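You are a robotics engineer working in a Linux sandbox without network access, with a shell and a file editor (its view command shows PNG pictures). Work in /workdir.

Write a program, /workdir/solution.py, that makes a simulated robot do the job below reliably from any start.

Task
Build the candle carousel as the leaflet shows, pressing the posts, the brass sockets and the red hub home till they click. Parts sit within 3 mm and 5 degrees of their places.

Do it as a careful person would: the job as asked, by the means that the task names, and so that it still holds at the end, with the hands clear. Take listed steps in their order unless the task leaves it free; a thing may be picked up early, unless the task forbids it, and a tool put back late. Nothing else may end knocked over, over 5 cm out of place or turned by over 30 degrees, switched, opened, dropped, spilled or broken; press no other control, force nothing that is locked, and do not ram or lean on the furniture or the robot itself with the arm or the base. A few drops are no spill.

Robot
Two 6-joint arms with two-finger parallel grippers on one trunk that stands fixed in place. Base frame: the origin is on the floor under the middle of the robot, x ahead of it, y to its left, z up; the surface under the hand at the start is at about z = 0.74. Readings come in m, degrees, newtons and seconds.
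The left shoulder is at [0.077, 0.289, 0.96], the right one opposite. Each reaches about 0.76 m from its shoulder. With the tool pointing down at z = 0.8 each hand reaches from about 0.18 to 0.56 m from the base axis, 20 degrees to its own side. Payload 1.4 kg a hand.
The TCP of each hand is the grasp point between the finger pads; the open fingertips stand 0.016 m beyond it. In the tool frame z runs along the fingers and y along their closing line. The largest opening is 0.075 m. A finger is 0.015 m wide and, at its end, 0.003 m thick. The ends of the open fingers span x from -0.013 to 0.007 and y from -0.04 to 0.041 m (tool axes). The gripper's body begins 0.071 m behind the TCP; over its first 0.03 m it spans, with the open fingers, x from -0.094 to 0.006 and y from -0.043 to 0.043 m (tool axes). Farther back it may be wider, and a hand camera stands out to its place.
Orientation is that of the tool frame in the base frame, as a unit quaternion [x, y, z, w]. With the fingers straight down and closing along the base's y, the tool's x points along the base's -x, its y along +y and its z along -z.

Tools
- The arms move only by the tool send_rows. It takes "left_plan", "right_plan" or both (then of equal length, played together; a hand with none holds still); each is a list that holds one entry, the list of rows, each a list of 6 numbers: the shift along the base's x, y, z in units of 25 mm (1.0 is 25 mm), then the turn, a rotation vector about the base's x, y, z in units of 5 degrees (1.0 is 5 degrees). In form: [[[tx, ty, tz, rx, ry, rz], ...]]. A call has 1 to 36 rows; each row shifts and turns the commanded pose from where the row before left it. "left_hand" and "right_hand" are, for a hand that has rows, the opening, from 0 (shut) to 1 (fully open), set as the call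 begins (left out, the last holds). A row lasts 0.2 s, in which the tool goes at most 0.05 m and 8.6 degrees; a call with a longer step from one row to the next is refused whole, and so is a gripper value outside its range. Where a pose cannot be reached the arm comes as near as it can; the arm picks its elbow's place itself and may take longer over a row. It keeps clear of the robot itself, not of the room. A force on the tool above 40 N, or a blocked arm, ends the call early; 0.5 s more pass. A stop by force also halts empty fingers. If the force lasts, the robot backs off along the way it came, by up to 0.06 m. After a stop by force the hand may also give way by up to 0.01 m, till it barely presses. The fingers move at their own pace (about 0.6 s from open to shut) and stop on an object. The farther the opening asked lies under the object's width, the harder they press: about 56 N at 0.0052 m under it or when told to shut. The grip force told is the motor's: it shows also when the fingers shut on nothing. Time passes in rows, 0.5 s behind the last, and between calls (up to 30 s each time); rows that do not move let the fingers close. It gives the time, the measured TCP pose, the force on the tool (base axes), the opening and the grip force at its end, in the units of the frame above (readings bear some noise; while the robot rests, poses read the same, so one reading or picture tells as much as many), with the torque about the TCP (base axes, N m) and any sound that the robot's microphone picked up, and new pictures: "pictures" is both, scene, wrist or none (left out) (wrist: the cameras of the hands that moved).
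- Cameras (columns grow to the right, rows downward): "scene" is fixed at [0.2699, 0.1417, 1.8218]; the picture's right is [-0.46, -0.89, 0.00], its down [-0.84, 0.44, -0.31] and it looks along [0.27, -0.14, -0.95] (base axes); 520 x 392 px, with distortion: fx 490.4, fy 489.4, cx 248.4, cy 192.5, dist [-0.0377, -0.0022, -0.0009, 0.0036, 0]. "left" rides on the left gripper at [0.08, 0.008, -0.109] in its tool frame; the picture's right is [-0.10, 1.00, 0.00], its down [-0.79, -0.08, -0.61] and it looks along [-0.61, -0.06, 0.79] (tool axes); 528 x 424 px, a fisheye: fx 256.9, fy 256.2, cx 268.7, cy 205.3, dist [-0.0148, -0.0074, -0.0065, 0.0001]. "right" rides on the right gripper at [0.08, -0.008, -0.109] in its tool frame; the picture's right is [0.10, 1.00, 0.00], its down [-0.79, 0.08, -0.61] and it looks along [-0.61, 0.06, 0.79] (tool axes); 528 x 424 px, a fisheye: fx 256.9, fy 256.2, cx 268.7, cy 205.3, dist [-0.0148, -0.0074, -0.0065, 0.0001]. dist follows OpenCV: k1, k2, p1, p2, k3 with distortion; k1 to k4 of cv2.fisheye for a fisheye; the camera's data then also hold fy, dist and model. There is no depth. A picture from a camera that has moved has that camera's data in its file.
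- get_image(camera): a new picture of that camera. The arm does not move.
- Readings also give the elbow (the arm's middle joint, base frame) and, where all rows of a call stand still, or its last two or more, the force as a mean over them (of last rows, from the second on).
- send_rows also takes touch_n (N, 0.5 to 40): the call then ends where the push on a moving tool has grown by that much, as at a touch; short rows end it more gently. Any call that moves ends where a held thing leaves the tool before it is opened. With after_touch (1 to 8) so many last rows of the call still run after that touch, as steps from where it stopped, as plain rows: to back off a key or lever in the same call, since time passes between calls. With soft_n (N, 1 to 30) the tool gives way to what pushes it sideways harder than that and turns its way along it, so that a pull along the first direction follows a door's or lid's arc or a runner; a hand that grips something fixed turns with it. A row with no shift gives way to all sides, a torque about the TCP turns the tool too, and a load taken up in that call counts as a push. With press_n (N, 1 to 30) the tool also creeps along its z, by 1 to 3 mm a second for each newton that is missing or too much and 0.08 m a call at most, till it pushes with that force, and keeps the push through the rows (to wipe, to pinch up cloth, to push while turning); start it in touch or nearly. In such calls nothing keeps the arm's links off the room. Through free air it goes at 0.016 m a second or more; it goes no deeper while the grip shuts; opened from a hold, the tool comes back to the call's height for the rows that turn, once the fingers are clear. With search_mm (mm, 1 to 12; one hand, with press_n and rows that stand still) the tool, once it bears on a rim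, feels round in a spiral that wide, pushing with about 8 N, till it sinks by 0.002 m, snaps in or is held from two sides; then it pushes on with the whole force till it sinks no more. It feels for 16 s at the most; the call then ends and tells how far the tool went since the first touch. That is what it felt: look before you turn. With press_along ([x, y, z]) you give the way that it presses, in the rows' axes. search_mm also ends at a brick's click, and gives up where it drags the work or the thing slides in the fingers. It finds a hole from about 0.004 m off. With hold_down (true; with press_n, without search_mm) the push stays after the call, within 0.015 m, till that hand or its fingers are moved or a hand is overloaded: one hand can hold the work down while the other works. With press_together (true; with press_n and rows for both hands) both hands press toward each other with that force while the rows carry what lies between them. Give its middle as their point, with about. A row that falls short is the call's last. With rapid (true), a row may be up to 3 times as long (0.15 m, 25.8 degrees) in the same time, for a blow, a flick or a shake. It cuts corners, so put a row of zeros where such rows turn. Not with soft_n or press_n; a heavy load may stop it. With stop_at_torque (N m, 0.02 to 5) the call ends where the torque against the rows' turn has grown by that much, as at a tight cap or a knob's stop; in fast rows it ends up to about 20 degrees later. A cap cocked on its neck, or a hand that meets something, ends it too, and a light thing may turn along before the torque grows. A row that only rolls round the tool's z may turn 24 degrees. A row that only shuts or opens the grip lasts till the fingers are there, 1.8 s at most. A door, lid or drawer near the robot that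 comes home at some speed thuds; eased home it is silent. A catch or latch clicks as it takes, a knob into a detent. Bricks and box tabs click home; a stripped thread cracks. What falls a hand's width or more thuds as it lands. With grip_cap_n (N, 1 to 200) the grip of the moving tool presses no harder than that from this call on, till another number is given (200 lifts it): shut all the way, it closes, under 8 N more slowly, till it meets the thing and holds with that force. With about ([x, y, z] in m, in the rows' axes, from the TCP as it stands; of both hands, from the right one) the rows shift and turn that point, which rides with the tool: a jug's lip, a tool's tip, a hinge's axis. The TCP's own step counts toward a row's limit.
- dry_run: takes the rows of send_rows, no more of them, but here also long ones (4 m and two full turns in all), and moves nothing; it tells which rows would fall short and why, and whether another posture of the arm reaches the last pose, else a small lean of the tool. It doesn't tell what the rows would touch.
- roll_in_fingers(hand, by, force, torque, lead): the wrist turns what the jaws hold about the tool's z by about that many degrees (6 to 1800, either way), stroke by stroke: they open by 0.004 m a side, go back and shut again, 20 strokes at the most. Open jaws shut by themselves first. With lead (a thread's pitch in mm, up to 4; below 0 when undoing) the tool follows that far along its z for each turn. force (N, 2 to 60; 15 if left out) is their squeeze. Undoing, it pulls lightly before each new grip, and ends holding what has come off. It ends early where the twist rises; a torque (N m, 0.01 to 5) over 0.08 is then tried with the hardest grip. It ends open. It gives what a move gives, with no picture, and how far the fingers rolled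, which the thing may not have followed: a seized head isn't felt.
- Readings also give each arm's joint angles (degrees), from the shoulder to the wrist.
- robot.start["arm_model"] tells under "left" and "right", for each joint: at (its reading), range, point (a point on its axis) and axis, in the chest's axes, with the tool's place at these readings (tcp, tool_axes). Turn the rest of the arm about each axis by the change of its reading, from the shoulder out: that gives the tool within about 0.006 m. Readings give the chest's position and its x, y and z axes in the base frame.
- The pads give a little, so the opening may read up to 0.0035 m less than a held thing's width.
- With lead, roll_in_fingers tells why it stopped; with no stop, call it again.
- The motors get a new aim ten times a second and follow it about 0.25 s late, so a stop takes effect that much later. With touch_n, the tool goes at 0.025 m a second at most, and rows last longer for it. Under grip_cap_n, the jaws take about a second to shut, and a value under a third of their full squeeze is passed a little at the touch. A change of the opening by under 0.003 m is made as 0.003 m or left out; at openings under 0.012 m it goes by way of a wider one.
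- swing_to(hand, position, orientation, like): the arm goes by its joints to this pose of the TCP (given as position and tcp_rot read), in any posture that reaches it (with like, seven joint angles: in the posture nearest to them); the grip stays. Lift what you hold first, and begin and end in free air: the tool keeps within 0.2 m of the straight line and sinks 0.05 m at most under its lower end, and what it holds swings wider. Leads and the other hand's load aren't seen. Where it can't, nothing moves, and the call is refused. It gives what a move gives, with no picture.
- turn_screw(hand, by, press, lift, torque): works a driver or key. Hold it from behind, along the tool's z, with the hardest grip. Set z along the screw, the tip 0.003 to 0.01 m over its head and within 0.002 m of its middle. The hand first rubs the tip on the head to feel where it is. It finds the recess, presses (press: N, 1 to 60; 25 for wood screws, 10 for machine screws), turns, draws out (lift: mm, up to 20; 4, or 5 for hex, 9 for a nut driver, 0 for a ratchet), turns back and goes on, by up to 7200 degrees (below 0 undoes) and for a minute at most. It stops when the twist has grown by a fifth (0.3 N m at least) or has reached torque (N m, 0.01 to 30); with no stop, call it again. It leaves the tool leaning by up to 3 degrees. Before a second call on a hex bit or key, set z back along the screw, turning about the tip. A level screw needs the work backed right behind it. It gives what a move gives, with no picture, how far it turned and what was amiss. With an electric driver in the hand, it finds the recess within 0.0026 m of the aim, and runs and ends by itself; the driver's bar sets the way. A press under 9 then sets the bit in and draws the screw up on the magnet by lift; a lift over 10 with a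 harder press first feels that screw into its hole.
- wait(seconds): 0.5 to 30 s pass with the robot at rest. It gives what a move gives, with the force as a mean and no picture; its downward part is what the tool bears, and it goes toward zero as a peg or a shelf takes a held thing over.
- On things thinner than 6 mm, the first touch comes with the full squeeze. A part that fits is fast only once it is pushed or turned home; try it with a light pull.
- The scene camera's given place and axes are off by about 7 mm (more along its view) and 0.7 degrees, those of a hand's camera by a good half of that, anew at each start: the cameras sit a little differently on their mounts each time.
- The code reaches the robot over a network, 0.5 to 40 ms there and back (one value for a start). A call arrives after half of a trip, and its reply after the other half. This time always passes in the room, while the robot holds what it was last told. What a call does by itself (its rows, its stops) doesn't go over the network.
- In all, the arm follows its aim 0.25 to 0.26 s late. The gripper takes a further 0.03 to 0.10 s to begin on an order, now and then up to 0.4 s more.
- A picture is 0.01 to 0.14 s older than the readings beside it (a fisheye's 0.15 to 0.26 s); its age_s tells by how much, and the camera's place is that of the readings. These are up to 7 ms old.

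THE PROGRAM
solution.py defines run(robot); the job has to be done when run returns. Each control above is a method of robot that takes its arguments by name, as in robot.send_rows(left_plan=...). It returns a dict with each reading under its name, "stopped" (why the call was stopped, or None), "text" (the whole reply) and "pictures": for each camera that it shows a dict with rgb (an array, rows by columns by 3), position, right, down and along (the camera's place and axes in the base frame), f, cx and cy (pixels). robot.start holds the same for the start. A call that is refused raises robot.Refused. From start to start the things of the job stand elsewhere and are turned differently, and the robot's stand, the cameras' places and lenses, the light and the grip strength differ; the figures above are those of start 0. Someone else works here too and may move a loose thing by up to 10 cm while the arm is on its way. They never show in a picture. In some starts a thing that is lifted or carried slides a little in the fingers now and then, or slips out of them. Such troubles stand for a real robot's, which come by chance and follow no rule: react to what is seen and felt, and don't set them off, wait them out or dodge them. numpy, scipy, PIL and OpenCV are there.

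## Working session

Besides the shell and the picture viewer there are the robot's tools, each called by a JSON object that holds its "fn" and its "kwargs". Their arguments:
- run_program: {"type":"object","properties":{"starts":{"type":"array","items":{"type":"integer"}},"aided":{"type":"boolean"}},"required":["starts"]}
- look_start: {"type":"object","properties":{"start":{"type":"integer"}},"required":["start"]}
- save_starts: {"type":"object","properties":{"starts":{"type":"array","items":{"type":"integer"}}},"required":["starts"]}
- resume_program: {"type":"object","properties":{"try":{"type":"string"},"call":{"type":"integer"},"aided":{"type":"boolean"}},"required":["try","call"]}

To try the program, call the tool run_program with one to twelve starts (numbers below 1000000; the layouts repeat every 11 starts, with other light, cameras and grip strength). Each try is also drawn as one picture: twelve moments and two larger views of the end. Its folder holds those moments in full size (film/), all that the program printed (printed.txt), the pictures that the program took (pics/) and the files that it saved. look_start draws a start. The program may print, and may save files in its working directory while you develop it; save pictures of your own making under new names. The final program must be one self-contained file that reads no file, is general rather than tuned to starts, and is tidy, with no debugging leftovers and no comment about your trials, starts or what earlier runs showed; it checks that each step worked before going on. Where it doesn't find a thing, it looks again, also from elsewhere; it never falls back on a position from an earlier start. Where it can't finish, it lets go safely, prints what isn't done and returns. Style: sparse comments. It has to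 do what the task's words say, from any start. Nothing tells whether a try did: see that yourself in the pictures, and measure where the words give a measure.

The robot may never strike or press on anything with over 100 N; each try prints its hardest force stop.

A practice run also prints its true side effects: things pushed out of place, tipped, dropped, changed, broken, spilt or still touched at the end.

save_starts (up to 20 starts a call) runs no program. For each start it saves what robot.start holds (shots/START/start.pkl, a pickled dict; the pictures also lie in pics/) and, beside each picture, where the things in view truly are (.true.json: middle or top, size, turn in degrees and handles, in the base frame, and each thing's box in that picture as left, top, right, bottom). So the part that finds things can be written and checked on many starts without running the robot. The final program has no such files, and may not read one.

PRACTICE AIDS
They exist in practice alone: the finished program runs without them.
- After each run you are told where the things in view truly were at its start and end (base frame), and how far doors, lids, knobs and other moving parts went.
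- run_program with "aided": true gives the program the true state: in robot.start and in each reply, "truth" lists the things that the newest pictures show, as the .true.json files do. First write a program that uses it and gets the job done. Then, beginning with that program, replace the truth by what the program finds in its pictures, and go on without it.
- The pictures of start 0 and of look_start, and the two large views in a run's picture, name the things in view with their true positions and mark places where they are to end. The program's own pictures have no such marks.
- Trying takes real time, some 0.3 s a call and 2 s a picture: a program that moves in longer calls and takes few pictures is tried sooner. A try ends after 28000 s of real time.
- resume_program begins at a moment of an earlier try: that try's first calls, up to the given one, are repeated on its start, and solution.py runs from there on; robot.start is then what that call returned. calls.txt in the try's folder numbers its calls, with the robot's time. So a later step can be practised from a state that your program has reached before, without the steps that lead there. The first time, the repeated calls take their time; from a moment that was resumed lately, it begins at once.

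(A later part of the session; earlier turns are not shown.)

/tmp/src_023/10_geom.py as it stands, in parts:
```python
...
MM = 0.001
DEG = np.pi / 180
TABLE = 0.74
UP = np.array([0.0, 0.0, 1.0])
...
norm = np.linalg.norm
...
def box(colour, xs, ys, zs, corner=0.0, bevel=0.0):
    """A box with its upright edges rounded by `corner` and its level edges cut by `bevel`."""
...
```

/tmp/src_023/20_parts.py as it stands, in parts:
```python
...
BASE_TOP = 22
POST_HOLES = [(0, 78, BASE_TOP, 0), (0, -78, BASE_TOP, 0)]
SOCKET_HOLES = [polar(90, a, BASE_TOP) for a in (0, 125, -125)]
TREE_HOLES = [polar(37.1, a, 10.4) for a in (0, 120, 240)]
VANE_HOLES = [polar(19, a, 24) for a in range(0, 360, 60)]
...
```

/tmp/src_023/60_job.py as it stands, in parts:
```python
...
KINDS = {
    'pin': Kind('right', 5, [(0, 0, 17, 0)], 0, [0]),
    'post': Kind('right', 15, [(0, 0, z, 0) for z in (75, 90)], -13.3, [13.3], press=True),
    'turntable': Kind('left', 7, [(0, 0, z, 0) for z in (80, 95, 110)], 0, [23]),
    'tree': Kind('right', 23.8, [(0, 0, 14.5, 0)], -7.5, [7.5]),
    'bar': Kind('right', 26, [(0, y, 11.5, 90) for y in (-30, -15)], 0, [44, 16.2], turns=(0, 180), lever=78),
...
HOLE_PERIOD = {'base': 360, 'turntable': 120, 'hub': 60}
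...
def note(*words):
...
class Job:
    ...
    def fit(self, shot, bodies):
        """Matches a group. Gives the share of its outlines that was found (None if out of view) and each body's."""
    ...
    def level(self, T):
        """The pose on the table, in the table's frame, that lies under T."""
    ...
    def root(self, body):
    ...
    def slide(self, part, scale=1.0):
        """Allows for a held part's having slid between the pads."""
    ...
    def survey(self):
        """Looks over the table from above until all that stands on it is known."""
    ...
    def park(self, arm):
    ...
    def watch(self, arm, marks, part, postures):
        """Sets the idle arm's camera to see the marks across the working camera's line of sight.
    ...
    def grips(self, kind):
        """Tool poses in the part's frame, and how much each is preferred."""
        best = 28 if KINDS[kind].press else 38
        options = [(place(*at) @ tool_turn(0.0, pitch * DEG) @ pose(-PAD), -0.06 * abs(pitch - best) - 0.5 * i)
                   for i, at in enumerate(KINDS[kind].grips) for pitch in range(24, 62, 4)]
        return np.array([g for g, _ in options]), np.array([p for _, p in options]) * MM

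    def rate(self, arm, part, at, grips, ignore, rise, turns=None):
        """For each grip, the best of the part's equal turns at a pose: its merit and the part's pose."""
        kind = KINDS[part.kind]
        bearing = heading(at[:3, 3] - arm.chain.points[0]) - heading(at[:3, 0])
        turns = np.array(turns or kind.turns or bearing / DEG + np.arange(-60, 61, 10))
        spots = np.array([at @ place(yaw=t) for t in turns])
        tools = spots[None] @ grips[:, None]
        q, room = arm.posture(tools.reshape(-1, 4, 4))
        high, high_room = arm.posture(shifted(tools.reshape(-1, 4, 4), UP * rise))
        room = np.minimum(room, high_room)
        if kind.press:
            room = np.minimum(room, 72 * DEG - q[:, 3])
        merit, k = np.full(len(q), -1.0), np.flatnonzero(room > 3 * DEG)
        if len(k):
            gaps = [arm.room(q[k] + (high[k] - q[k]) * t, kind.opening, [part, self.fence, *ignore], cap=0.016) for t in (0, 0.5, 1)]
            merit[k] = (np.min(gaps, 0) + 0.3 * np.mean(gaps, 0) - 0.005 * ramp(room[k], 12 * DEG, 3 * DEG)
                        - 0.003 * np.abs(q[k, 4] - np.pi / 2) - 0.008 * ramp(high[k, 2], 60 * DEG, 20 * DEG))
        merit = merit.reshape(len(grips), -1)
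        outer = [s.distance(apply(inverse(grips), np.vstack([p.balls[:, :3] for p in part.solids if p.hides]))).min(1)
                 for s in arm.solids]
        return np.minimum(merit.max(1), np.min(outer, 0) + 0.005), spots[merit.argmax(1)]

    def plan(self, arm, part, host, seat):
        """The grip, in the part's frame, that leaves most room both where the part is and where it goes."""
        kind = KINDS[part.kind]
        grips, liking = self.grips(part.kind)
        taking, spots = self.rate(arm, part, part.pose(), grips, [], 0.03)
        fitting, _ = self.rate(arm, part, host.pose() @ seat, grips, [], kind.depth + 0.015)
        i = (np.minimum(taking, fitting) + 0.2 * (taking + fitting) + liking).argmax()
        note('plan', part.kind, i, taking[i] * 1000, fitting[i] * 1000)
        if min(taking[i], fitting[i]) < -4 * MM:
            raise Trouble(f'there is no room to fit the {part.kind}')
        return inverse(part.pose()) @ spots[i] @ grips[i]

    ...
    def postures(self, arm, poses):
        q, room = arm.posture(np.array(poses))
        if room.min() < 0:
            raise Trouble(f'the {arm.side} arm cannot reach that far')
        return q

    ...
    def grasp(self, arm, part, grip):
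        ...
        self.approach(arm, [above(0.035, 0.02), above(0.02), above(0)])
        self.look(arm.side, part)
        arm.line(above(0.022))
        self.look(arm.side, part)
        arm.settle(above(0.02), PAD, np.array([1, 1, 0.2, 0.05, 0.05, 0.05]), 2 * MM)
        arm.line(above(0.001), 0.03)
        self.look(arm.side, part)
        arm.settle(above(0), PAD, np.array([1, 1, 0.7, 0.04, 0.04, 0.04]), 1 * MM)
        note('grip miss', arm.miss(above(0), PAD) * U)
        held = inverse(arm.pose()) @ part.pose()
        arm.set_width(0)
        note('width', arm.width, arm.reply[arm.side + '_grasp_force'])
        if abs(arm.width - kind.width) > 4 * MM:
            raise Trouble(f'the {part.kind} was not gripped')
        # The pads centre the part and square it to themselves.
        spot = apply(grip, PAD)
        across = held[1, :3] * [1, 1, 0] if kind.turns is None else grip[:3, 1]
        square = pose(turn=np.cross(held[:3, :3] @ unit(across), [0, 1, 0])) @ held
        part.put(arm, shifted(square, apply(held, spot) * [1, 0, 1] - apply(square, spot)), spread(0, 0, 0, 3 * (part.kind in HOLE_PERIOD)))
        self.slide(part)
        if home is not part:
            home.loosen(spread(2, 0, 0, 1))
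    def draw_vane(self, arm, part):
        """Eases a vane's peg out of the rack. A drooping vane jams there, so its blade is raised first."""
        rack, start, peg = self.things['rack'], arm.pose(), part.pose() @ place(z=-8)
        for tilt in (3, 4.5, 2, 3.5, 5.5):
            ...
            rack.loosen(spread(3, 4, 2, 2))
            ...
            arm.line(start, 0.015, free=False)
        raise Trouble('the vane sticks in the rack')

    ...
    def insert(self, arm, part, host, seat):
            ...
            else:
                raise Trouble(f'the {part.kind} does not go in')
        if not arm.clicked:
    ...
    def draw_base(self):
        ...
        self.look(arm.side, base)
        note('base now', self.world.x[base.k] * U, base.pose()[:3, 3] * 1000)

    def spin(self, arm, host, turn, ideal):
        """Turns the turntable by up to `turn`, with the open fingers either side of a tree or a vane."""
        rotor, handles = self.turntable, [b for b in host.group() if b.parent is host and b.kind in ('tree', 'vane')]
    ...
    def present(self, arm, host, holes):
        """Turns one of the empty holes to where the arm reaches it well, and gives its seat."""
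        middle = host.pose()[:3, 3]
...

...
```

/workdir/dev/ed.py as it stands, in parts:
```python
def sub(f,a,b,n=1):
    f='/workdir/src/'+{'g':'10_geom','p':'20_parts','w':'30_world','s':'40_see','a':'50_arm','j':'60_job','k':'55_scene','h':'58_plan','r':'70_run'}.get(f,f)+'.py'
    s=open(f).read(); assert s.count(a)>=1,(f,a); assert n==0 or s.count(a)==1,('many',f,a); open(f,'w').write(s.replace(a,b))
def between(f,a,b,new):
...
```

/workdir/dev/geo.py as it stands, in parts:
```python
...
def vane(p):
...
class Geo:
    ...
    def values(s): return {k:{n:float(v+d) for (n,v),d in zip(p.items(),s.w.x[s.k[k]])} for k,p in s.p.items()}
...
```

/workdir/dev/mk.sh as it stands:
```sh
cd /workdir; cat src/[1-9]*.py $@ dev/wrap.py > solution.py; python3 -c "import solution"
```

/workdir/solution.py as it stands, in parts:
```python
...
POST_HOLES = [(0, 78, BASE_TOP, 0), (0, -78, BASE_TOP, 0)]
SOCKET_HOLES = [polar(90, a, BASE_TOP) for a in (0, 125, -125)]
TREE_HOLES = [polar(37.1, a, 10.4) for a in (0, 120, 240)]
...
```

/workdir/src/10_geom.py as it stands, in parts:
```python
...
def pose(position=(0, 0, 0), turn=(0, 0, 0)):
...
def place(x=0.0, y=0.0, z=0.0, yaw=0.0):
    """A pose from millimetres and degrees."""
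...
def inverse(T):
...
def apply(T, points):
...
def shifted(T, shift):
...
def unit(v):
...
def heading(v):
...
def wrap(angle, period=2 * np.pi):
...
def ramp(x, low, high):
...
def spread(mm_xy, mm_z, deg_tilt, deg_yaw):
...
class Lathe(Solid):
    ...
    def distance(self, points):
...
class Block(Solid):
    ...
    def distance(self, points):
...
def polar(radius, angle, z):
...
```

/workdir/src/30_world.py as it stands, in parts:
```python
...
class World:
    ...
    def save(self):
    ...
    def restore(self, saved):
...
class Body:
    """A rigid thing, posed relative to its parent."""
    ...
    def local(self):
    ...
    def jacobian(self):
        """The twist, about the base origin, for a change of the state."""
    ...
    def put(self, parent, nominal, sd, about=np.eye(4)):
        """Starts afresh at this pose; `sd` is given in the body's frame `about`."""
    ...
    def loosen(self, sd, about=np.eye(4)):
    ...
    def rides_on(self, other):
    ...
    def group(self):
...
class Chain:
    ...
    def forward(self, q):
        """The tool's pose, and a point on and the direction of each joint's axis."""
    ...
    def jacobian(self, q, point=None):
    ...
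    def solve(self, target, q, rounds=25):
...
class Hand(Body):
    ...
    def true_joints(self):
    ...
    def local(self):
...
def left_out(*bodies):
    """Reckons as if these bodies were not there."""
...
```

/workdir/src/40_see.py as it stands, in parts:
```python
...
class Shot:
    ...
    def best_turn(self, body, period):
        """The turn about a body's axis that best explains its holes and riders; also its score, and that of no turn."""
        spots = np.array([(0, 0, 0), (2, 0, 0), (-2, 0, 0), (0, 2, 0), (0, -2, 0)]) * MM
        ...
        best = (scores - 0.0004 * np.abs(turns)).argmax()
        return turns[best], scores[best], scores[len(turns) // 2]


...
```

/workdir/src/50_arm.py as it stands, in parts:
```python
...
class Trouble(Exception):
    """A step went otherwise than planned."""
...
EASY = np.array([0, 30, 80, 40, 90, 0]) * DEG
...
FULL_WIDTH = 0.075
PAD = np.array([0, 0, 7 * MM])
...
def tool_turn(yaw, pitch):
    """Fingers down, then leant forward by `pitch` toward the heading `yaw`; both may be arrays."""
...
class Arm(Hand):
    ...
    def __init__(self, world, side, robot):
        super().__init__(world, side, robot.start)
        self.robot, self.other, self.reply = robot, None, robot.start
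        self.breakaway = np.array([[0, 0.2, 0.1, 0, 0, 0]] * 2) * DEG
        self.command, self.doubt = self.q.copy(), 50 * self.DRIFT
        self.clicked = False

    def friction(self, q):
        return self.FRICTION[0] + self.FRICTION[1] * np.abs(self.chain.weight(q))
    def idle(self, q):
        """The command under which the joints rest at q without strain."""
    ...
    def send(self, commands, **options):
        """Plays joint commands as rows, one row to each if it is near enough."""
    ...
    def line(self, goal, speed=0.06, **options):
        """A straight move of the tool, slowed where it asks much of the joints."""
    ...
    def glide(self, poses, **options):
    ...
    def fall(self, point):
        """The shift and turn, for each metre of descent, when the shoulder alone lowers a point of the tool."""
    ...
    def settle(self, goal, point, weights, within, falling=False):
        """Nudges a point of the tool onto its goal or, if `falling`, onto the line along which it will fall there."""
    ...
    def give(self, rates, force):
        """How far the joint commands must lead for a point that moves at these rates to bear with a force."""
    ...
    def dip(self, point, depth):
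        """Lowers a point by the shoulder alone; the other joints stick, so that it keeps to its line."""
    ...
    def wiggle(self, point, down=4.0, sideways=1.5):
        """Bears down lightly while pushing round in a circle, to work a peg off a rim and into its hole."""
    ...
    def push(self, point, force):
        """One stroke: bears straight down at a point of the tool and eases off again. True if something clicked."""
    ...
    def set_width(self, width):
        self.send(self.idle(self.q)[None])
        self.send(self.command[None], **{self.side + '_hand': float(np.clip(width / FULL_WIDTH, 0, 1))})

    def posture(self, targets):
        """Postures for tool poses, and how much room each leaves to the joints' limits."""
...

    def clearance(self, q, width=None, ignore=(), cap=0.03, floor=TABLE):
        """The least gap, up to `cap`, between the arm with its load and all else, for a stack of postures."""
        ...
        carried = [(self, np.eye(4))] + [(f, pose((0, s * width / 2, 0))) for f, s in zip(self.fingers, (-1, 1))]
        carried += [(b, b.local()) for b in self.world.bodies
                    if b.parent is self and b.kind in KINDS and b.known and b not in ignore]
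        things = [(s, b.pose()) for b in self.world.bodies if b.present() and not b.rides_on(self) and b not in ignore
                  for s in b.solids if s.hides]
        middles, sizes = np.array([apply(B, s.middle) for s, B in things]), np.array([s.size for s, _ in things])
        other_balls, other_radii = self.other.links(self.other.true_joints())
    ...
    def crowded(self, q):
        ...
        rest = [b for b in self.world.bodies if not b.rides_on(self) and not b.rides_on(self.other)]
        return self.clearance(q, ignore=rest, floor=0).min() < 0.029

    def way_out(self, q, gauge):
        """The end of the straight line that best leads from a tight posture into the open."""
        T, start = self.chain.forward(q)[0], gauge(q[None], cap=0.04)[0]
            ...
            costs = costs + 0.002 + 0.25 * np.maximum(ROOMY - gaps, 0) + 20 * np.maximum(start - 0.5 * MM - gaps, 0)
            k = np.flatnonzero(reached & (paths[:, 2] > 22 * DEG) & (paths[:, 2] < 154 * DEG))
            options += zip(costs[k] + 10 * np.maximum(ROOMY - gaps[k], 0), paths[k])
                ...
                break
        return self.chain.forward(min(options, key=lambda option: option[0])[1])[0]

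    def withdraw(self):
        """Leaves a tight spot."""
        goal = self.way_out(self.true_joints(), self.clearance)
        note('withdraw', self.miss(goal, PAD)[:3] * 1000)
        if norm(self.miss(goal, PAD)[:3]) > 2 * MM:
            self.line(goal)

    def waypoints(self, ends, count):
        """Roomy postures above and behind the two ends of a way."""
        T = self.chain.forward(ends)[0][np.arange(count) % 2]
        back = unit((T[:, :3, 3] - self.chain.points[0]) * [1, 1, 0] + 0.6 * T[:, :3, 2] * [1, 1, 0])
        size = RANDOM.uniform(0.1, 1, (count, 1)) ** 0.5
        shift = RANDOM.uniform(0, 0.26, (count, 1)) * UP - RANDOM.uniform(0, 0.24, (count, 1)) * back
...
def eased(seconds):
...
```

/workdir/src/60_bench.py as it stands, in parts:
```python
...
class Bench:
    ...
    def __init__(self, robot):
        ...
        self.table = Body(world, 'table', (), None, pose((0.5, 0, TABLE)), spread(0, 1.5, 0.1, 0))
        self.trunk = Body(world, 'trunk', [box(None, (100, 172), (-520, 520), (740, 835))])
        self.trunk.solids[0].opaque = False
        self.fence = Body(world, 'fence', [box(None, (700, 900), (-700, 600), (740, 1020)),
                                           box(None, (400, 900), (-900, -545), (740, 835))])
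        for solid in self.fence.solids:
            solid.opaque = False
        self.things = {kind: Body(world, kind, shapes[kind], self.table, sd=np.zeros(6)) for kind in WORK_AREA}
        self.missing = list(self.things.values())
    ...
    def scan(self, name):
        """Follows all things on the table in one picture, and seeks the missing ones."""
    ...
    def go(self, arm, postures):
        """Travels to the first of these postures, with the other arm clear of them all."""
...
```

```bash
cd /workdir/dev; rm ../src/60_job.py; sed -i "s/'j':'60_job'/'j':'70_job','b':'60_bench'/" ed.py; cat > ../src/70_job.py <<'E'
# ---------------------------------------------------------------- the job

BEST_PLACE, BEST_YAW = np.array([0.455, -0.01]), 3 * DEG


class Job(Bench):
    def __init__(self, robot):
        super().__init__(robot)
        self.done, self.drawn_to = 0, None
        self.homes = {part: (part.parent, part.nominal) for parts in self.stock.values() for part in parts}

    # -------------------------------------------------------- planning

    def grips(self, kind):
        """Tool poses in the part's frame, and how much each is preferred."""
        best = 28 if KINDS[kind].press else 38
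        options = [(place(*at) @ tool_turn(0.0, pitch * DEG) @ pose(-PAD), -0.06 * abs(pitch - best) - 0.5 * i)
                   for i, at in enumerate(KINDS[kind].grips) for pitch in range(24, 62, 4)]
        return np.array([g for g, _ in options]), np.array([p for _, p in options]) * MM

    def rate(self, arm, part, at, grips, rise, press=False):
        """For each grip, the best of the part's equal turns at a pose: its merit and the part's pose."""
        kind = KINDS[part.kind]
        bearing = heading(at[:3, 3] - arm.chain.points[0]) - heading(at[:3, 0])
        spots = np.array([at @ place(yaw=t) for t in kind.turns or bearing / DEG + np.arange(-60, 61, 10)])
        tools = (spots[None] @ grips[:, None]).reshape(-1, 4, 4)
        q, reach = arm.posture(tools)
        high, high_reach = arm.posture(shifted(tools, UP * rise))
        reach = np.minimum(reach, high_reach)
        merit = -0.003 * np.abs(q[:, 4] - np.pi / 2) - 0.008 * ramp(high[:, 2], 60 * DEG, 20 * DEG)
        if press:
            # The command of a hard push lies far beyond the tool, and has to keep off the robot's trunk too.
            reach = np.minimum(reach, 72 * DEG - q[:, 3])
            pushing = arm.chain.forward(q + arm.give(arm.chain.jacobian(q), -28 * UP))[0] @ arm.camera.local()
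            merit -= 0.4 * np.maximum(0.205 - pushing[:, 0, 3], 0)
        k = reach > 3 * DEG
        merit[~k] = -1
        if k.any():
            with left_out(part, self.fence):
                gaps = [arm.room(q[k] + (high[k] - q[k]) * t, kind.opening, cap=0.016) for t in (0, 0.5, 1)]
            merit[k] += np.min(gaps, 0) + 0.3 * np.mean(gaps, 0) - 0.005 * ramp(reach[k], 12 * DEG, 3 * DEG)
        merit = merit.reshape(len(grips), -1)
        points = apply(inverse(grips), np.vstack([s.balls[:, :3] for s in part.solids]))
        own = np.min([s.distance(points).min(1) for s in arm.solids], 0)
        return np.minimum(merit.max(1), own + 0.005), spots[merit.argmax(1)]

    def plan(self, arm, part, goal, press=False):
        """The grip, in the part's frame, that leaves most room both where the part is and at its goal; and that room."""
        grips, liking = self.grips(part.kind)
        taking, spots = self.rate(arm, part, part.pose(), grips, 0.03)
        fitting, _ = self.rate(arm, part, goal, grips, KINDS[part.kind].depth + 0.015, press)
        i = (np.minimum(taking, fitting) + 0.2 * (taking + fitting) + liking).argmax()
        note('plan', part.kind, i, taking[i] * 1000, fitting[i] * 1000)
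        return inverse(part.pose()) @ spots[i] @ grips[i], min(taking[i], fitting[i])

    def aim(self, arm, part, host, seat):
        """The seat, turned to suit the grip that the hand has; None if no turn suits it."""
        kind, grip = KINDS[part.kind], inverse(part.local())
        ahead = place(yaw=0 if kind.turns else -heading(-grip[:3, 0]) / DEG)
        press = kind.press and host.rides_on(self.base)
        merit, spots = self.rate(arm, part, host.pose() @ seat, (ahead @ grip)[None], kind.depth + 0.015, press)
        note('aim', merit * 1000)
        return inverse(host.pose()) @ spots[0] @ ahead if merit[0] > -6 * MM else None

    def way_in(self, arm, poses):
        """Postures for these tool poses, led by the roomy one from which a straight line goes to the first."""
        q, reach = arm.posture(np.array(poses))
        if reach.min() < -2 * DEG:
            raise Trouble(f'the {arm.side} arm cannot reach that far')
        return np.vstack([arm.way_out(q[0], arm.room), q])

    # -------------------------------------------------------- taking

    def grasp(self, arm, part, grip):
        kind, home = KINDS[part.kind], self.root(part)

        def above(height):
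            return shifted(part.pose() @ grip, UP * height)

        arm.withdraw()
        arm.set_width(kind.opening)
        self.go(arm, self.way_in(arm, [above(0.022), above(0)]))
        self.look(arm.side, part)
        seen = self.shares.get(part, 0.4)
        arm.line(above(0.022))
        self.look(arm.side, part)
        if max(seen, self.shares.get(part, 0.4)) < 0.3:
            self.lose(part)
            raise Trouble(f'the {part.kind} is not in its place')
        arm.settle(above(0.02), PAD, np.array([1, 1, 0.2, 0.05, 0.05, 0.05]), 2 * MM)
        arm.line(above(0.001), 0.03)
        for height in (0, 1.5 * MM, 3 * MM):
            self.look(arm.side, part)
            arm.settle(above(height), PAD, np.array([1, 1, 0.7, 0.04, 0.04, 0.04]), 1 * MM)
            note('grip miss', arm.miss(above(0), PAD) * U)
            held = inverse(arm.pose()) @ part.pose()
            arm.set_width(0)
            note('width', arm.width)
            if abs(arm.width + MM - kind.width) < 3 * MM:
                break
            arm.set_width(kind.opening)
            home.loosen(spread(2, 0, 0, 1))
        else:
            raise Trouble(f'the {part.kind} was not gripped')
        # The pads centre the part and square it to themselves.
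        spot = apply(grip, PAD)
        across = grip[:3, 1] if kind.turns else held[1, :3] * [1, 1, 0]
        square = pose(turn=np.cross(held[:3, :3] @ unit(across), [0, 1, 0])) @ held
        part.put(arm, shifted(square, apply(held, spot) * [1, 0, 1] - apply(square, spot)),
                 spread(0, 0, 0, 3 * (part.kind in HOLE_PERIOD)))
        self.slide(part)
        if home is not part:
            home.loosen(spread(2, 0, 0, 1))

    def draw_vane(self, arm, part):
        """Eases a vane's peg out of the rack. A drooping vane jams there, so its blade is raised first."""
        rack, start, peg = self.things['rack'], arm.pose(), part.pose() @ place(z=-8)
        for tilt in (3, 4.5, 2, 3.5, 5.5):
            upright = peg @ pose(turn=(0, -tilt * DEG, 0)) @ inverse(peg) @ start
            arm.line(shifted(upright, UP * MM), 0.01, free=False)
            arm.line(shifted(upright, UP * 0.013), 0.015, free=False)
            saved, spot = self.world.save(), apply(inverse(rack.pose()), peg[:3, 3])
            rack.loosen(spread(3, 4, 2, 2))
            self.fit(self.shot(arm.side), rack.group())
            rise = apply(rack.pose(), spot)[2] - peg[2, 3]
            self.world.restore(saved)
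            note('drawn', tilt, rise * 1000, arm.miss(upright, PAD) * U)
            if rise < 4 * MM:
                return
            arm.line(start, 0.015, free=False)
        self.release(arm, part, *self.homes[part])
        raise Trouble('the vane sticks in the rack')

    def take(self, arm, part, goal):
        grip, room = self.plan(arm, part, goal, KINDS[part.kind].press)
        if room < -5 * MM:
            raise Trouble(f'there is no room to fit the {part.kind}')
        source = part.parent
        self.grasp(arm, part, grip)
        height = arm.pose()[2, 3] + max(0.032, (KINDS[part.kind].depth + 0.01) * source.rides_on(self.base))
        if source is self.things['rack']:
            self.draw_vane(arm, part)
        arm.line(shifted(arm.pose(), UP * (height - arm.pose()[2, 3])), 0.03, free=False)
        self.look(arm.side, part)
        note('in hand', self.world.x[part.k] * U, self.shares.get(part))

    # -------------------------------------------------------- fitting

    def jostle(self, host, amount=1.0):
        """Allows for the host's having been touched."""
        self.root(host).loosen(spread(1, 0, 0, 0.5) * amount)
        if host.rides_on(self.turntable):
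            self.turntable.loosen(spread(0.2, 0, 0.4, 3) * amount)

    def release(self, arm, part, host, seat):
        kind = KINDS[part.kind]
        arm.set_width(kind.opening)
        part.put(host, seat, spread(0.5, 3, 2, 4 if part.kind in HOLE_PERIOD or kind.turns else 0))
        self.jostle(host, 2)
        arm.line(shifted(arm.pose(), UP * 0.032), 0.04)

    def insert(self, arm, part, host, seat):
        kind, building = KINDS[part.kind], host.rides_on(self.base)
        weights, press = np.array([1, 1, 0, 0.015, 0.015, kind.lever]), kind.press and building

        def goal(height):
            return shifted(host.pose() @ seat, UP * height) @ inverse(part.local())

        def tip():
            return apply(part.local(), UP * kind.tip)

        def miss(height):
            return arm.miss(goal(height), tip())

        def look(both):
            self.world.focus = apply(host.pose() @ seat, UP * (kind.tip + kind.depth + 0.005))
            self.look(arm.side, host, part)
            seen = self.shares.get(part, 0)
            if both and watched:
                if part.parent is arm:
                    self.slide(part, 0.4)
                self.look(arm.other.side, host, part)
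            return max(seen, self.shares.get(part, 0))

        def hover(gate, height):
            back = arm.fall(tip())[:3] * [1, 1, 0] * min(height, 8 * MM)
            arm.line(shifted(goal(gate + height), -back), 0.03, free=miss(gate)[2] < -2 * MM)

        def line_up(gate, bias):
            for i in range(5):
                look(both=i % 2 == 0)
                off = miss(gate - 0.7 * MM)
                aside = norm((off + arm.fall(tip()) * off[2] + np.r_[bias, 0, 0, 0]) * weights)
                note('hover', off * U, aside * 1000)
                if aside > 5 * MM or norm(off[3:5]) > 2.5 * DEG or not 1.5 * MM < -off[2] < 10 * MM:
                    hover(gate, 13 * MM)
                    hover(gate, 5 * MM)
                    continue
                arm.settle(shifted(goal(gate - 0.7 * MM), bias), tip(), weights, 0.45 * MM, falling=True)
                if aside < 1.1 * MM:
                    break
            off = miss(gate)
            return -0.012 < off[2] < 0 and norm((off + arm.fall(tip()) * off[2])[:2]) < 3.5 * MM

        def enter(gate):
            note('aligned', (miss(gate) + arm.fall(tip()) * (miss(gate)[2] - 0.7 * MM)) * U, miss(gate)[2] * 1000)
            arm.dip(tip(), (4.5 if gate == kind.gates[-1] else 9) * MM - miss(gate)[2])
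            note('dip', miss(gate) * U)
            if miss(gate)[2] < 3 * MM:
                arm.wiggle(tip())
                note('wiggle', miss(gate) * U)
            for force in (19, 27) if press else (8,):
                if (1 if force > 20 else 0) * MM < miss(gate)[2] < 3.5 * MM and not arm.clicked:
                    arm.push(tip(), force)
                    note('pushed', miss(gate) * U)
            self.jostle(host)
            return arm.clicked or miss(gate)[2] > 3.5 * MM

        def bring_home():
            if not arm.clicked:
                arm.line(goal(-1.5 * MM), 0.015, free=False)
            note('down', miss(0) * U)
            for force in (19, 25, 30, 35) if press else ():
                if not arm.clicked:
                    arm.push(tip(), force)
            for _ in range(2):
                if not press and miss(0)[2] < -1 * MM:
                    arm.wiggle(tip())
            note('seated', miss(0) * U, self.world.x[part.k] * U)
            if not arm.clicked and miss(0)[2] < -(2 if press else 3.5) * MM:
                raise Trouble(f'the {part.kind} does not go home')

        way = self.way_in(arm, [goal(h) for h in (kind.depth + 0.015, 0, max(kind.depth + 0.015, 0.032), kind.depth + 0.005)])
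        mouth = apply(host.pose() @ seat, UP * (kind.tip + kind.depth))
        marks = mouth + np.array([(0, 0, 2), (0, 0, 6), (12, 0, 8), (-12, 0, 8), (0, 12, 8), (0, -12, 8)]) * MM
        watched = self.watch(arm.other, marks, part, way)
        self.go(arm, way)
        self.slide(part, 0.5)
        look(both=False)
        if norm(miss(kind.depth + 0.015)[:3]) > 0.02:
            arm.line(goal(kind.depth + 0.015))
            look(both=False)
        arm.clicked = False
        for gate in kind.gates:
            for attempt in range(7):
                hover(gate, 5 * MM)
                bias = (0.5 + 0.15 * attempt) * MM * (attempt > 1) * np.array([np.cos(2.4 * attempt), np.sin(2.4 * attempt), 0])
                if line_up(gate, bias) and enter(gate):
                    break
                self.slide(part, 0.4)
                arm.line(shifted(arm.pose(), UP * max(miss(gate)[2] + 0.012, 0)), 0.03, free=False)
            else:
                raise Trouble(f'the {part.kind} does not go in')
        bring_home()
        self.release(arm, part, host, seat)
        if press and arm.clicked:
            with suppress(Trouble):
                look(both=True)
            note('placed', part.kind, self.world.x[part.k] * U, self.shares.get(part), part.pose()[:3, 3] * 1000)
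            return
        seen = look(both=True)
        note('placed', part.kind, self.world.x[part.k] * U, seen, part.pose()[:3, 3] * 1000)
        if seen < 0.35:
            self.lose(part)
            raise Trouble(f'the {part.kind} is not in its place')

    def sits(self, part, host, holes):
        """Whether a part is seen to sit in one of these places."""
        T = part.local()
        near = any(norm(T[:3, 3] - np.array(hole[:3]) * MM) < 3.2 * MM for hole in holes)
        return part.known and part.parent is host and near and T[2, 2] > np.cos(5 * DEG)

    # -------------------------------------------------------- turning the work to the hands

    def draw_base(self):
        """Slides the base, by its pin or by a part pressed into it, to where both arms reach all of it well."""
        base, arm, start = self.base, self.arms['right'], self.base.pose()
        if self.drawn_to is not None and norm(start[:3, 3] - self.drawn_to) < 0.03:
            return
        offsets = np.stack(np.meshgrid(*[np.linspace(-0.08, 0.08, 33)] * 2), -1).reshape(-1, 2)
        shifts = np.c_[BEST_PLACE + offsets - start[:2, 3], np.zeros(len(offsets))]
        track = start[:3, 3] + UP * 0.01 + np.linspace(0, 1, 9)[:, None, None] * shifts
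        gaps = np.min([s.distance(apply(inverse(b.pose()), track)) for b in self.world.bodies
                       if b.present() and b.rides_on(self.table) and not b.rides_on(base) for s in b.solids if s.hides], 0)
        gaps -= base.solids[0].radius
        cost = norm(offsets * [1.5, 1], axis=1) + 2 * np.maximum(0.04 - gaps[-1], 0) + (gaps.min(0) < min(gaps[0, 0] - MM, 0.012))
        shift, turn = shifts[cost.argmin()], np.clip(BEST_YAW - wrap(heading(start[:3, 0])), -10 * DEG, 10 * DEG)
        handles = [b for b in base.group() if b.parent is base and b.kind in ('post', 'socket')]
        handles = handles if self.turntable.parent is base else [self.pin]
        if cost.min() < 1 and (norm(shift) > 0.02 or abs(turn) > 8 * DEG):
            end, nominal, plans = shifted(start, shift) @ pose(turn=UP * turn), base.nominal, []
            for handle in handles:
                grips = self.grips(handle.kind)[0]
                merit, spots = self.rate(arm, handle, handle.pose(), grips, 0.03)
                tools = inverse(start) @ spots @ grips
                base.nominal = nominal @ inverse(base.local()) @ inverse(self.table.pose()) @ end @ inverse(base.local()) @ nominal @ inverse(nominal) @ np.eye(4) if False else inverse(self.table.pose()) @ end @ inverse(base.local()) @ nominal
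                q, reach = arm.posture(end @ tools)
                with left_out(handle, self.fence):
                    merit = np.where(reach > 3 * DEG, np.minimum(merit, arm.room(q, KINDS[handle.kind].opening)), -1)
                base.nominal = nominal
                plans.append((merit.max(), handle, tools[merit.argmax()]))
            room, handle, tool = max(plans, key=lambda plan: plan[0])
            note('draw', shift * 1000, turn / DEG, handle.kind, room * 1000)
            if room > 0:
                self.drag(arm, handle, inverse(handle.local()) @ tool, end)
        self.drawn_to = base.pose()[:3, 3]

    def drag(self, arm, handle, grip, end):
        base, seat = self.base, handle.local()
        self.grasp(arm, handle, grip)
        hold = inverse(arm.pose()) @ base.pose()
        goal = end @ inverse(hold)
        try:
            arm.line(goal, 0.03, free=False, force=2 * unit(arm.miss(goal, PAD)[:3]))
            arm.send(arm.idle(arm.q)[None])
        finally:
            base.put(self.table, self.level(handle.pose() @ inverse(seat)), spread(4, 0.2, 0.1, 5), seat)
            handle.put(base, seat, spread(0.2, 0.2, 0.3, 0))
        arm.set_width(KINDS[handle.kind].opening)
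        arm.line(shifted(arm.pose(), UP * 0.032), 0.04)
        self.look(arm.side, base)
        note('base now', self.world.x[base.k] * U, base.pose()[:3, 3] * 1000, heading(base.pose()[:3, 0]) / DEG)

    def spin(self, arm, host, turn, ideal):
        """Turns the turntable by up to `turn`, with the open fingers either side of a tree or a vane."""
        rotor, handles = self.turntable, [b for b in host.group() if b.parent is host and b.known and b.kind in ('tree', 'vane')]
        if not handles:
            return False
        kind = KINDS[handles[0].kind]
        opening = kind.width + (0.009 if host is rotor else 0.016)

        def tools(angle, k):
            spots = np.array([apply(h.pose() @ place(*kind.grips[0]), UP * 3 * MM) for h in handles]) - host.pose()[:3, 3]
            yaw = ideal + np.pi * (host is rotor) + share[k] * (wrap(heading(spots[which[k]].T) - ideal) + angle)
            return shifted(tool_turn(yaw, pitch[k]), host.pose()[:3, 3] + apply(pose(turn=UP * angle), spots[which[k]])) @ pose(-PAD)

        radius = norm((handles[0].local() @ place(*kind.grips[0]))[:2, 3])
        lag = np.sign(turn) * (0.7 * (opening - kind.width) + 2 * MM) / radius
        which, pitch, share = (a.ravel() for a in np.meshgrid(range(len(handles)), np.arange(40, 62, 5) * DEG, (0.3, 0.5, 0.7)))
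        alive, least, nominal, reached = np.arange(len(which)), np.ones(len(which)), rotor.nominal, 0
        for angle in np.linspace(0, turn + lag, int(abs(turn + lag) / (6 * DEG)) + 2):
            q, reach = arm.posture(np.concatenate([tools(angle, alive), shifted(tools(angle, alive), UP * 0.025)]))
            rotor.nominal = nominal @ pose(turn=UP * angle)
            with left_out(self.fence):
                gaps = np.where(reach > 4 * DEG, arm.room(q, opening, cap=0.01), -1).reshape(2, -1).min(0)
            rotor.nominal = nominal
            if gaps.max() < 2 * MM:
                break
            least[alive] = np.minimum(least[alive], gaps)
            alive, reached = alive[gaps >= 2 * MM], angle
        note('spin', turn / DEG, reached / DEG, lag / DEG, least[alive].max() * 1000)
        if abs(reached) < abs(lag) + 12 * DEG:
            return False
        k = alive[[(least[alive] + 0.002 * share[alive]).argmax()]]
        self.park(arm.other)
        arm.withdraw()
        arm.set_width(opening)
        self.go(arm, self.way_in(arm, [shifted(tools(0, k)[0], UP * 0.025)]))
        self.look(arm.side, host)
        arm.line(shifted(tools(0, k)[0], UP * 0.025))
        self.look(arm.side, host)
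        arm.settle(shifted(tools(0, k)[0], UP * 0.025), PAD, np.array([1, 1, 0.2, 0.05, 0.05, 0.05]), 1.5 * MM)
        arm.line(tools(0, k)[0], 0.03)
        arm.glide(np.concatenate([tools(reached * t, k) for t in eased(abs(reached) / (25 * DEG))]))
        arm.line(tools(reached - 0.7 * lag, k)[0], 0.02)
        rotor.put(rotor.parent, rotor.local() @ pose(turn=UP * (reached - lag)), spread(0.3, 0.3, 0.5, 7))
        self.jostle(host)
        arm.line(shifted(arm.pose(), UP * 0.028), 0.04)
        self.look(arm.side, host)
        note('spun', self.world.x[rotor.k] * U)
        return True

    def present(self, arm, part, host, holes):
        """Turns one of the empty holes to where the arm reaches it well, and gives its seat."""
        if len(holes) == 1:
            return place(*holes[0])
        if host is self.turntable:
            ideal, slack, limit = heading(self.base.pose()[:3, 0]) + 175 * DEG, 35 * DEG, 60 * DEG
        else:
            ideal, slack, limit = heading(host.pose()[:3, 3] - arm.chain.points[0]) - 8 * DEG, 15 * DEG, 40 * DEG
        taken = [b.local()[:3, 3] for b in host.group() if b.parent is host and b is not part]
        seats = [place(*h) for h in holes if all(norm(t - place(*h)[:3, 3]) > 8 * MM for t in taken)]
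        for spins_left in range(3 * (part.parent is not arm), -1, -1):
            turns = np.array([wrap(ideal - heading(host.pose()[:3, :3] @ (s[:3, 3] * [1, 1, 0]))) for s in seats])
            i = (np.abs(turns) - 0.3 * turns * (np.abs(turns) > limit)).argmin()
            note('present', turns / DEG)
            if abs(turns[i]) < slack or not spins_left or not self.spin(arm, host, turns[i], ideal):
                return seats[i]

    # -------------------------------------------------------- mishaps

    def load(self, arm):
        return next((b for b in self.world.bodies if b.parent is arm and b.kind in KINDS), None)

    def lose(self, part):
        part.put(self.table, self.level(part.pose()), np.zeros(6))
        if part in self.homes:
            part.known = False
        else:
            self.missing.append(part)

    def seek(self, part, host, holes):
        """Looks for a lost part."""
        places = [self.homes[part], *[(host, place(*hole)) for hole in holes]]
        for side in self.arms:
            shot = self.shot(side)
            for parent, spot in places:
                saved = self.world.save()
                part.put(parent, spot, spread(0.5, 3, 2, 2))
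                if self.fit(shot, self.root(part).group())[1].get(part, 0) > 0.6:
                    return
                self.world.restore(saved)
        raise Trouble(f'the {part.kind} is lost')

    def put_back(self, arm, part):
        """Returns a held part to where it came from."""
        home, seat = self.homes[part]
        self.insert(arm, part, home, self.aim(arm, part, home, seat))

    def recover(self):
        """Gets the hands clear after a mishap and learns anew where everything is."""
        for arm in self.arms.values():
            arm.send(arm.idle(arm.q)[None])
            part = self.load(arm)
            if part and arm.width < 0.4 * KINDS[part.kind].width:
                self.lose(part)
            if arm.gripping and not self.load(arm):
                arm.set_width(arm.width + 0.016)
        for name in self.cameras:
            self.scan(name)
        for arm in self.arms.values():
            arm.withdraw()
        self.survey()

    def persist(self, action, *args):
        for attempts_left in range(6, -1, -1):
            try:
                if attempts_left < 6:
                    self.recover()
                return action(*args)
            except Trouble as trouble:
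                note('TROUBLE', trouble)
                if not attempts_left:
                    raise

    # -------------------------------------------------------- the leaflet

    def steps(self):
        """Each part, what it goes on, and the places open to it."""
        stock, base = self.stock, self.base
        return [*[(part, base, [hole]) for part, hole in zip(stock['post'][::-1], POST_HOLES)],
                (self.turntable, base, [(0, 0, 26.6)]),
                *[(part, self.turntable, TREE_HOLES) for part in stock['tree']],
                (self.things['bar'], base, [(0, 0, 152.6)]),
                *[(part, base, [hole]) for part, hole in zip(stock['socket'], SOCKET_HOLES)],
                *[(part, socket, [(0, 0, 5.4)]) for part, socket in zip(stock['candle'], stock['socket'])],
                (self.hub, self.turntable, [(0, 0, 153.5)]),
                *[(part, self.hub, VANE_HOLES) for part in stock['vane']]]

    def fit_part(self, part, host, holes):
        arm = self.arms[KINDS[part.kind].side]
        if not part.known:
            self.seek(part, host, holes)
        if self.sits(part, host, holes):
            return
        if part.parent is not arm:
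            self.draw_base()
            self.take(arm, part, host.pose() @ self.present(arm, part, host, holes))
        seat = self.aim(arm, part, host, self.present(arm, part, host, holes))
        if seat is None:
            self.put_back(arm, part)
            raise Trouble(f'the {part.kind} cannot be fitted from that grip')
        self.insert(arm, part, host, seat)
        if not (KINDS[part.kind].press and arm.clicked or self.sits(part, host, holes)):
            raise Trouble(f'the {part.kind} does not sit right')

    def build(self):
        if not self.done:
            self.park(self.arms['left'])
            self.persist(self.survey, 6)
        for step in self.steps()[self.done:]:
            self.persist(self.fit_part, *step)
            self.done += 1
        for arm in self.arms.values():
            self.park(arm)


def run(robot):
    Job(robot).build()
E
cat > /tmp/e2.py <<'E'
from ed import *
sub('j',"base.nominal = nominal @ inverse(base.local()) @ inverse(self.table.pose()) @ end @ inverse(base.local()) @ nominal @ inverse(nominal) @ np.eye(4) if False else inverse(self.table.pose()) @ end @ inverse(base.local()) @ nominal","base.nominal = inverse(self.table.pose()) @ end @ inverse(base.local()) @ nominal")
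sub('b','''        self.trunk = Body(world, 'trunk', [box(None, (100, 172), (-520, 520), (740, 835))])
        self.trunk.solids[0].opaque = False
''','''        Body(world, 'trunk', [box(None, (100, 172), (-520, 520), (740, 835))])
''')
sub('b','''        for solid in self.fence.solids:
            solid.opaque = False
''','')
sub('s','return turns[best], scores[best], scores[len(turns) // 2]','return turns[best], scores[best]')
sub('s',"best explains its holes and riders; also its score, and that of no turn.","best explains its holes and riders, and its score.")
sub('a','''        """The end of the straight line that best leads from a tight posture into the open."""''','''        """The posture that ends the best straight line from a tight posture into the open."""''')
sub('a','return self.chain.forward(min(options, key=lambda option: option[0])[1])[0]','return min(options, key=lambda option: option[0])[1]')
sub('a','''k = np.flatnonzero(reached & (paths[:, 2] > 22 * DEG) & (paths[:, 2] < 154 * DEG))''','''k = np.flatnonzero(reached & (self.reach(paths) > min(self.reach(q), 2 * DEG) - DEG))''')
between('a','    def withdraw(self):','    def waypoints','''    def withdraw(self):
        """Leaves a tight spot; straight up at first if the hand or its load touches something."""
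        q = self.true_joints()
        if self.clearance(q[None])[0] < MM:
            poses = np.array([shifted(self.pose(), UP * rise) for rise in np.arange(0.01, 0.07, 0.01)])
            self.line(poses[self.clearance(self.chain.solve(poses, q)[0], cap=0.003).argmax()], 0.03, free=False)
        goal = self.chain.forward(self.way_out(self.true_joints(), self.clearance))[0]
        if norm(self.miss(goal, PAD)[:3]) > 2 * MM:
            note('withdraw', self.miss(goal, PAD)[:3] * 1000)
            self.line(goal)

''')
between('a','    def posture(self, targets):','    def clearance(','''    def reach(self, q):
        """How far the joints are from the ends of their useful ranges."""
        low = np.maximum(self.chain.low, np.array([-90, -90, 18, -90, 15, -180]) * DEG)
        high = np.minimum(self.chain.high, np.array([90, 180, 152, 90, 165, 180]) * DEG)
        return np.minimum(q - low, high - q).min(-1)

    def posture(self, targets):
        """Postures for tool poses, and the reach that each has to spare."""
        bearing = np.arctan2(*(targets[..., :2, 3] - self.chain.points[0, :2]).T[::-1])
        q, reached = self.chain.solve(targets, EASY - np.eye(6)[0] * np.asarray(bearing)[..., None])
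        return q, np.where(reached, self.reach(q), -1)

''')
sub('a','def clearance(self, q, width=None, ignore=(), cap=0.03, floor=TABLE):','def clearance(self, q, width=None, cap=0.03, floor=TABLE):')
sub('a','''        carried += [(b, b.local()) for b in self.world.bodies
                    if b.parent is self and b.kind in KINDS and b.known and b not in ignore]
        things = [(s, b.pose()) for b in self.world.bodies if b.present() and not b.rides_on(self) and b not in ignore
                  for s in b.solids if s.hides]
''','''        carried += [(b, b.local()) for b in self.world.bodies if b.parent is self and b.kind in KINDS and b.known]
        things = [(s, b.pose()) for b in self.world.bodies if b.present() and not b.rides_on(self) for s in b.solids if s.hides]
''')
sub('a','''        return self.clearance(q, ignore=rest, floor=0).min() < 0.029
''','''        with left_out(*rest):
            return self.clearance(q, floor=0).min() < 0.029
''')
sub('a','''        self.send(self.command[None], **{self.side + '_hand': float(np.clip(width / FULL_WIDTH, 0, 1))})
''','''        self.gripping = width == 0
        self.send(self.command[None], **{self.side + '_hand': float(np.clip(width / FULL_WIDTH, 0, 1))})
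''')
sub('a','''self.robot, self.other, self.reply = robot, None, robot.start''','''self.robot, self.other = robot, None''')
sub('a','''        self.clicked = False

    def friction''','''        self.clicked = self.gripping = False

    def friction''')
sub('p',"SOCKET_HOLES = [polar(90, a, BASE_TOP) for","SOCKET_HOLES = [polar(90, a, BASE_TOP + 0.4) for")
E
PYTHONPATH=. python3 /tmp/e2.py; sh mk.sh; grep -n "left_out" ../src/*.py | head -20
```

```text
../src/30_world.py:198:def left_out(*bodies):
../src/50_arm.py:253:        with left_out(self.other):
../src/50_arm.py:259:        with left_out(*rest):
../src/60_bench.py:257:        with left_out(arm, part):
../src/70_job.py:39:            with left_out(part, self.fence):
../src/70_job.py:298:                with left_out(handle, self.fence):
../src/70_job.py:344:            with left_out(self.fence):
```

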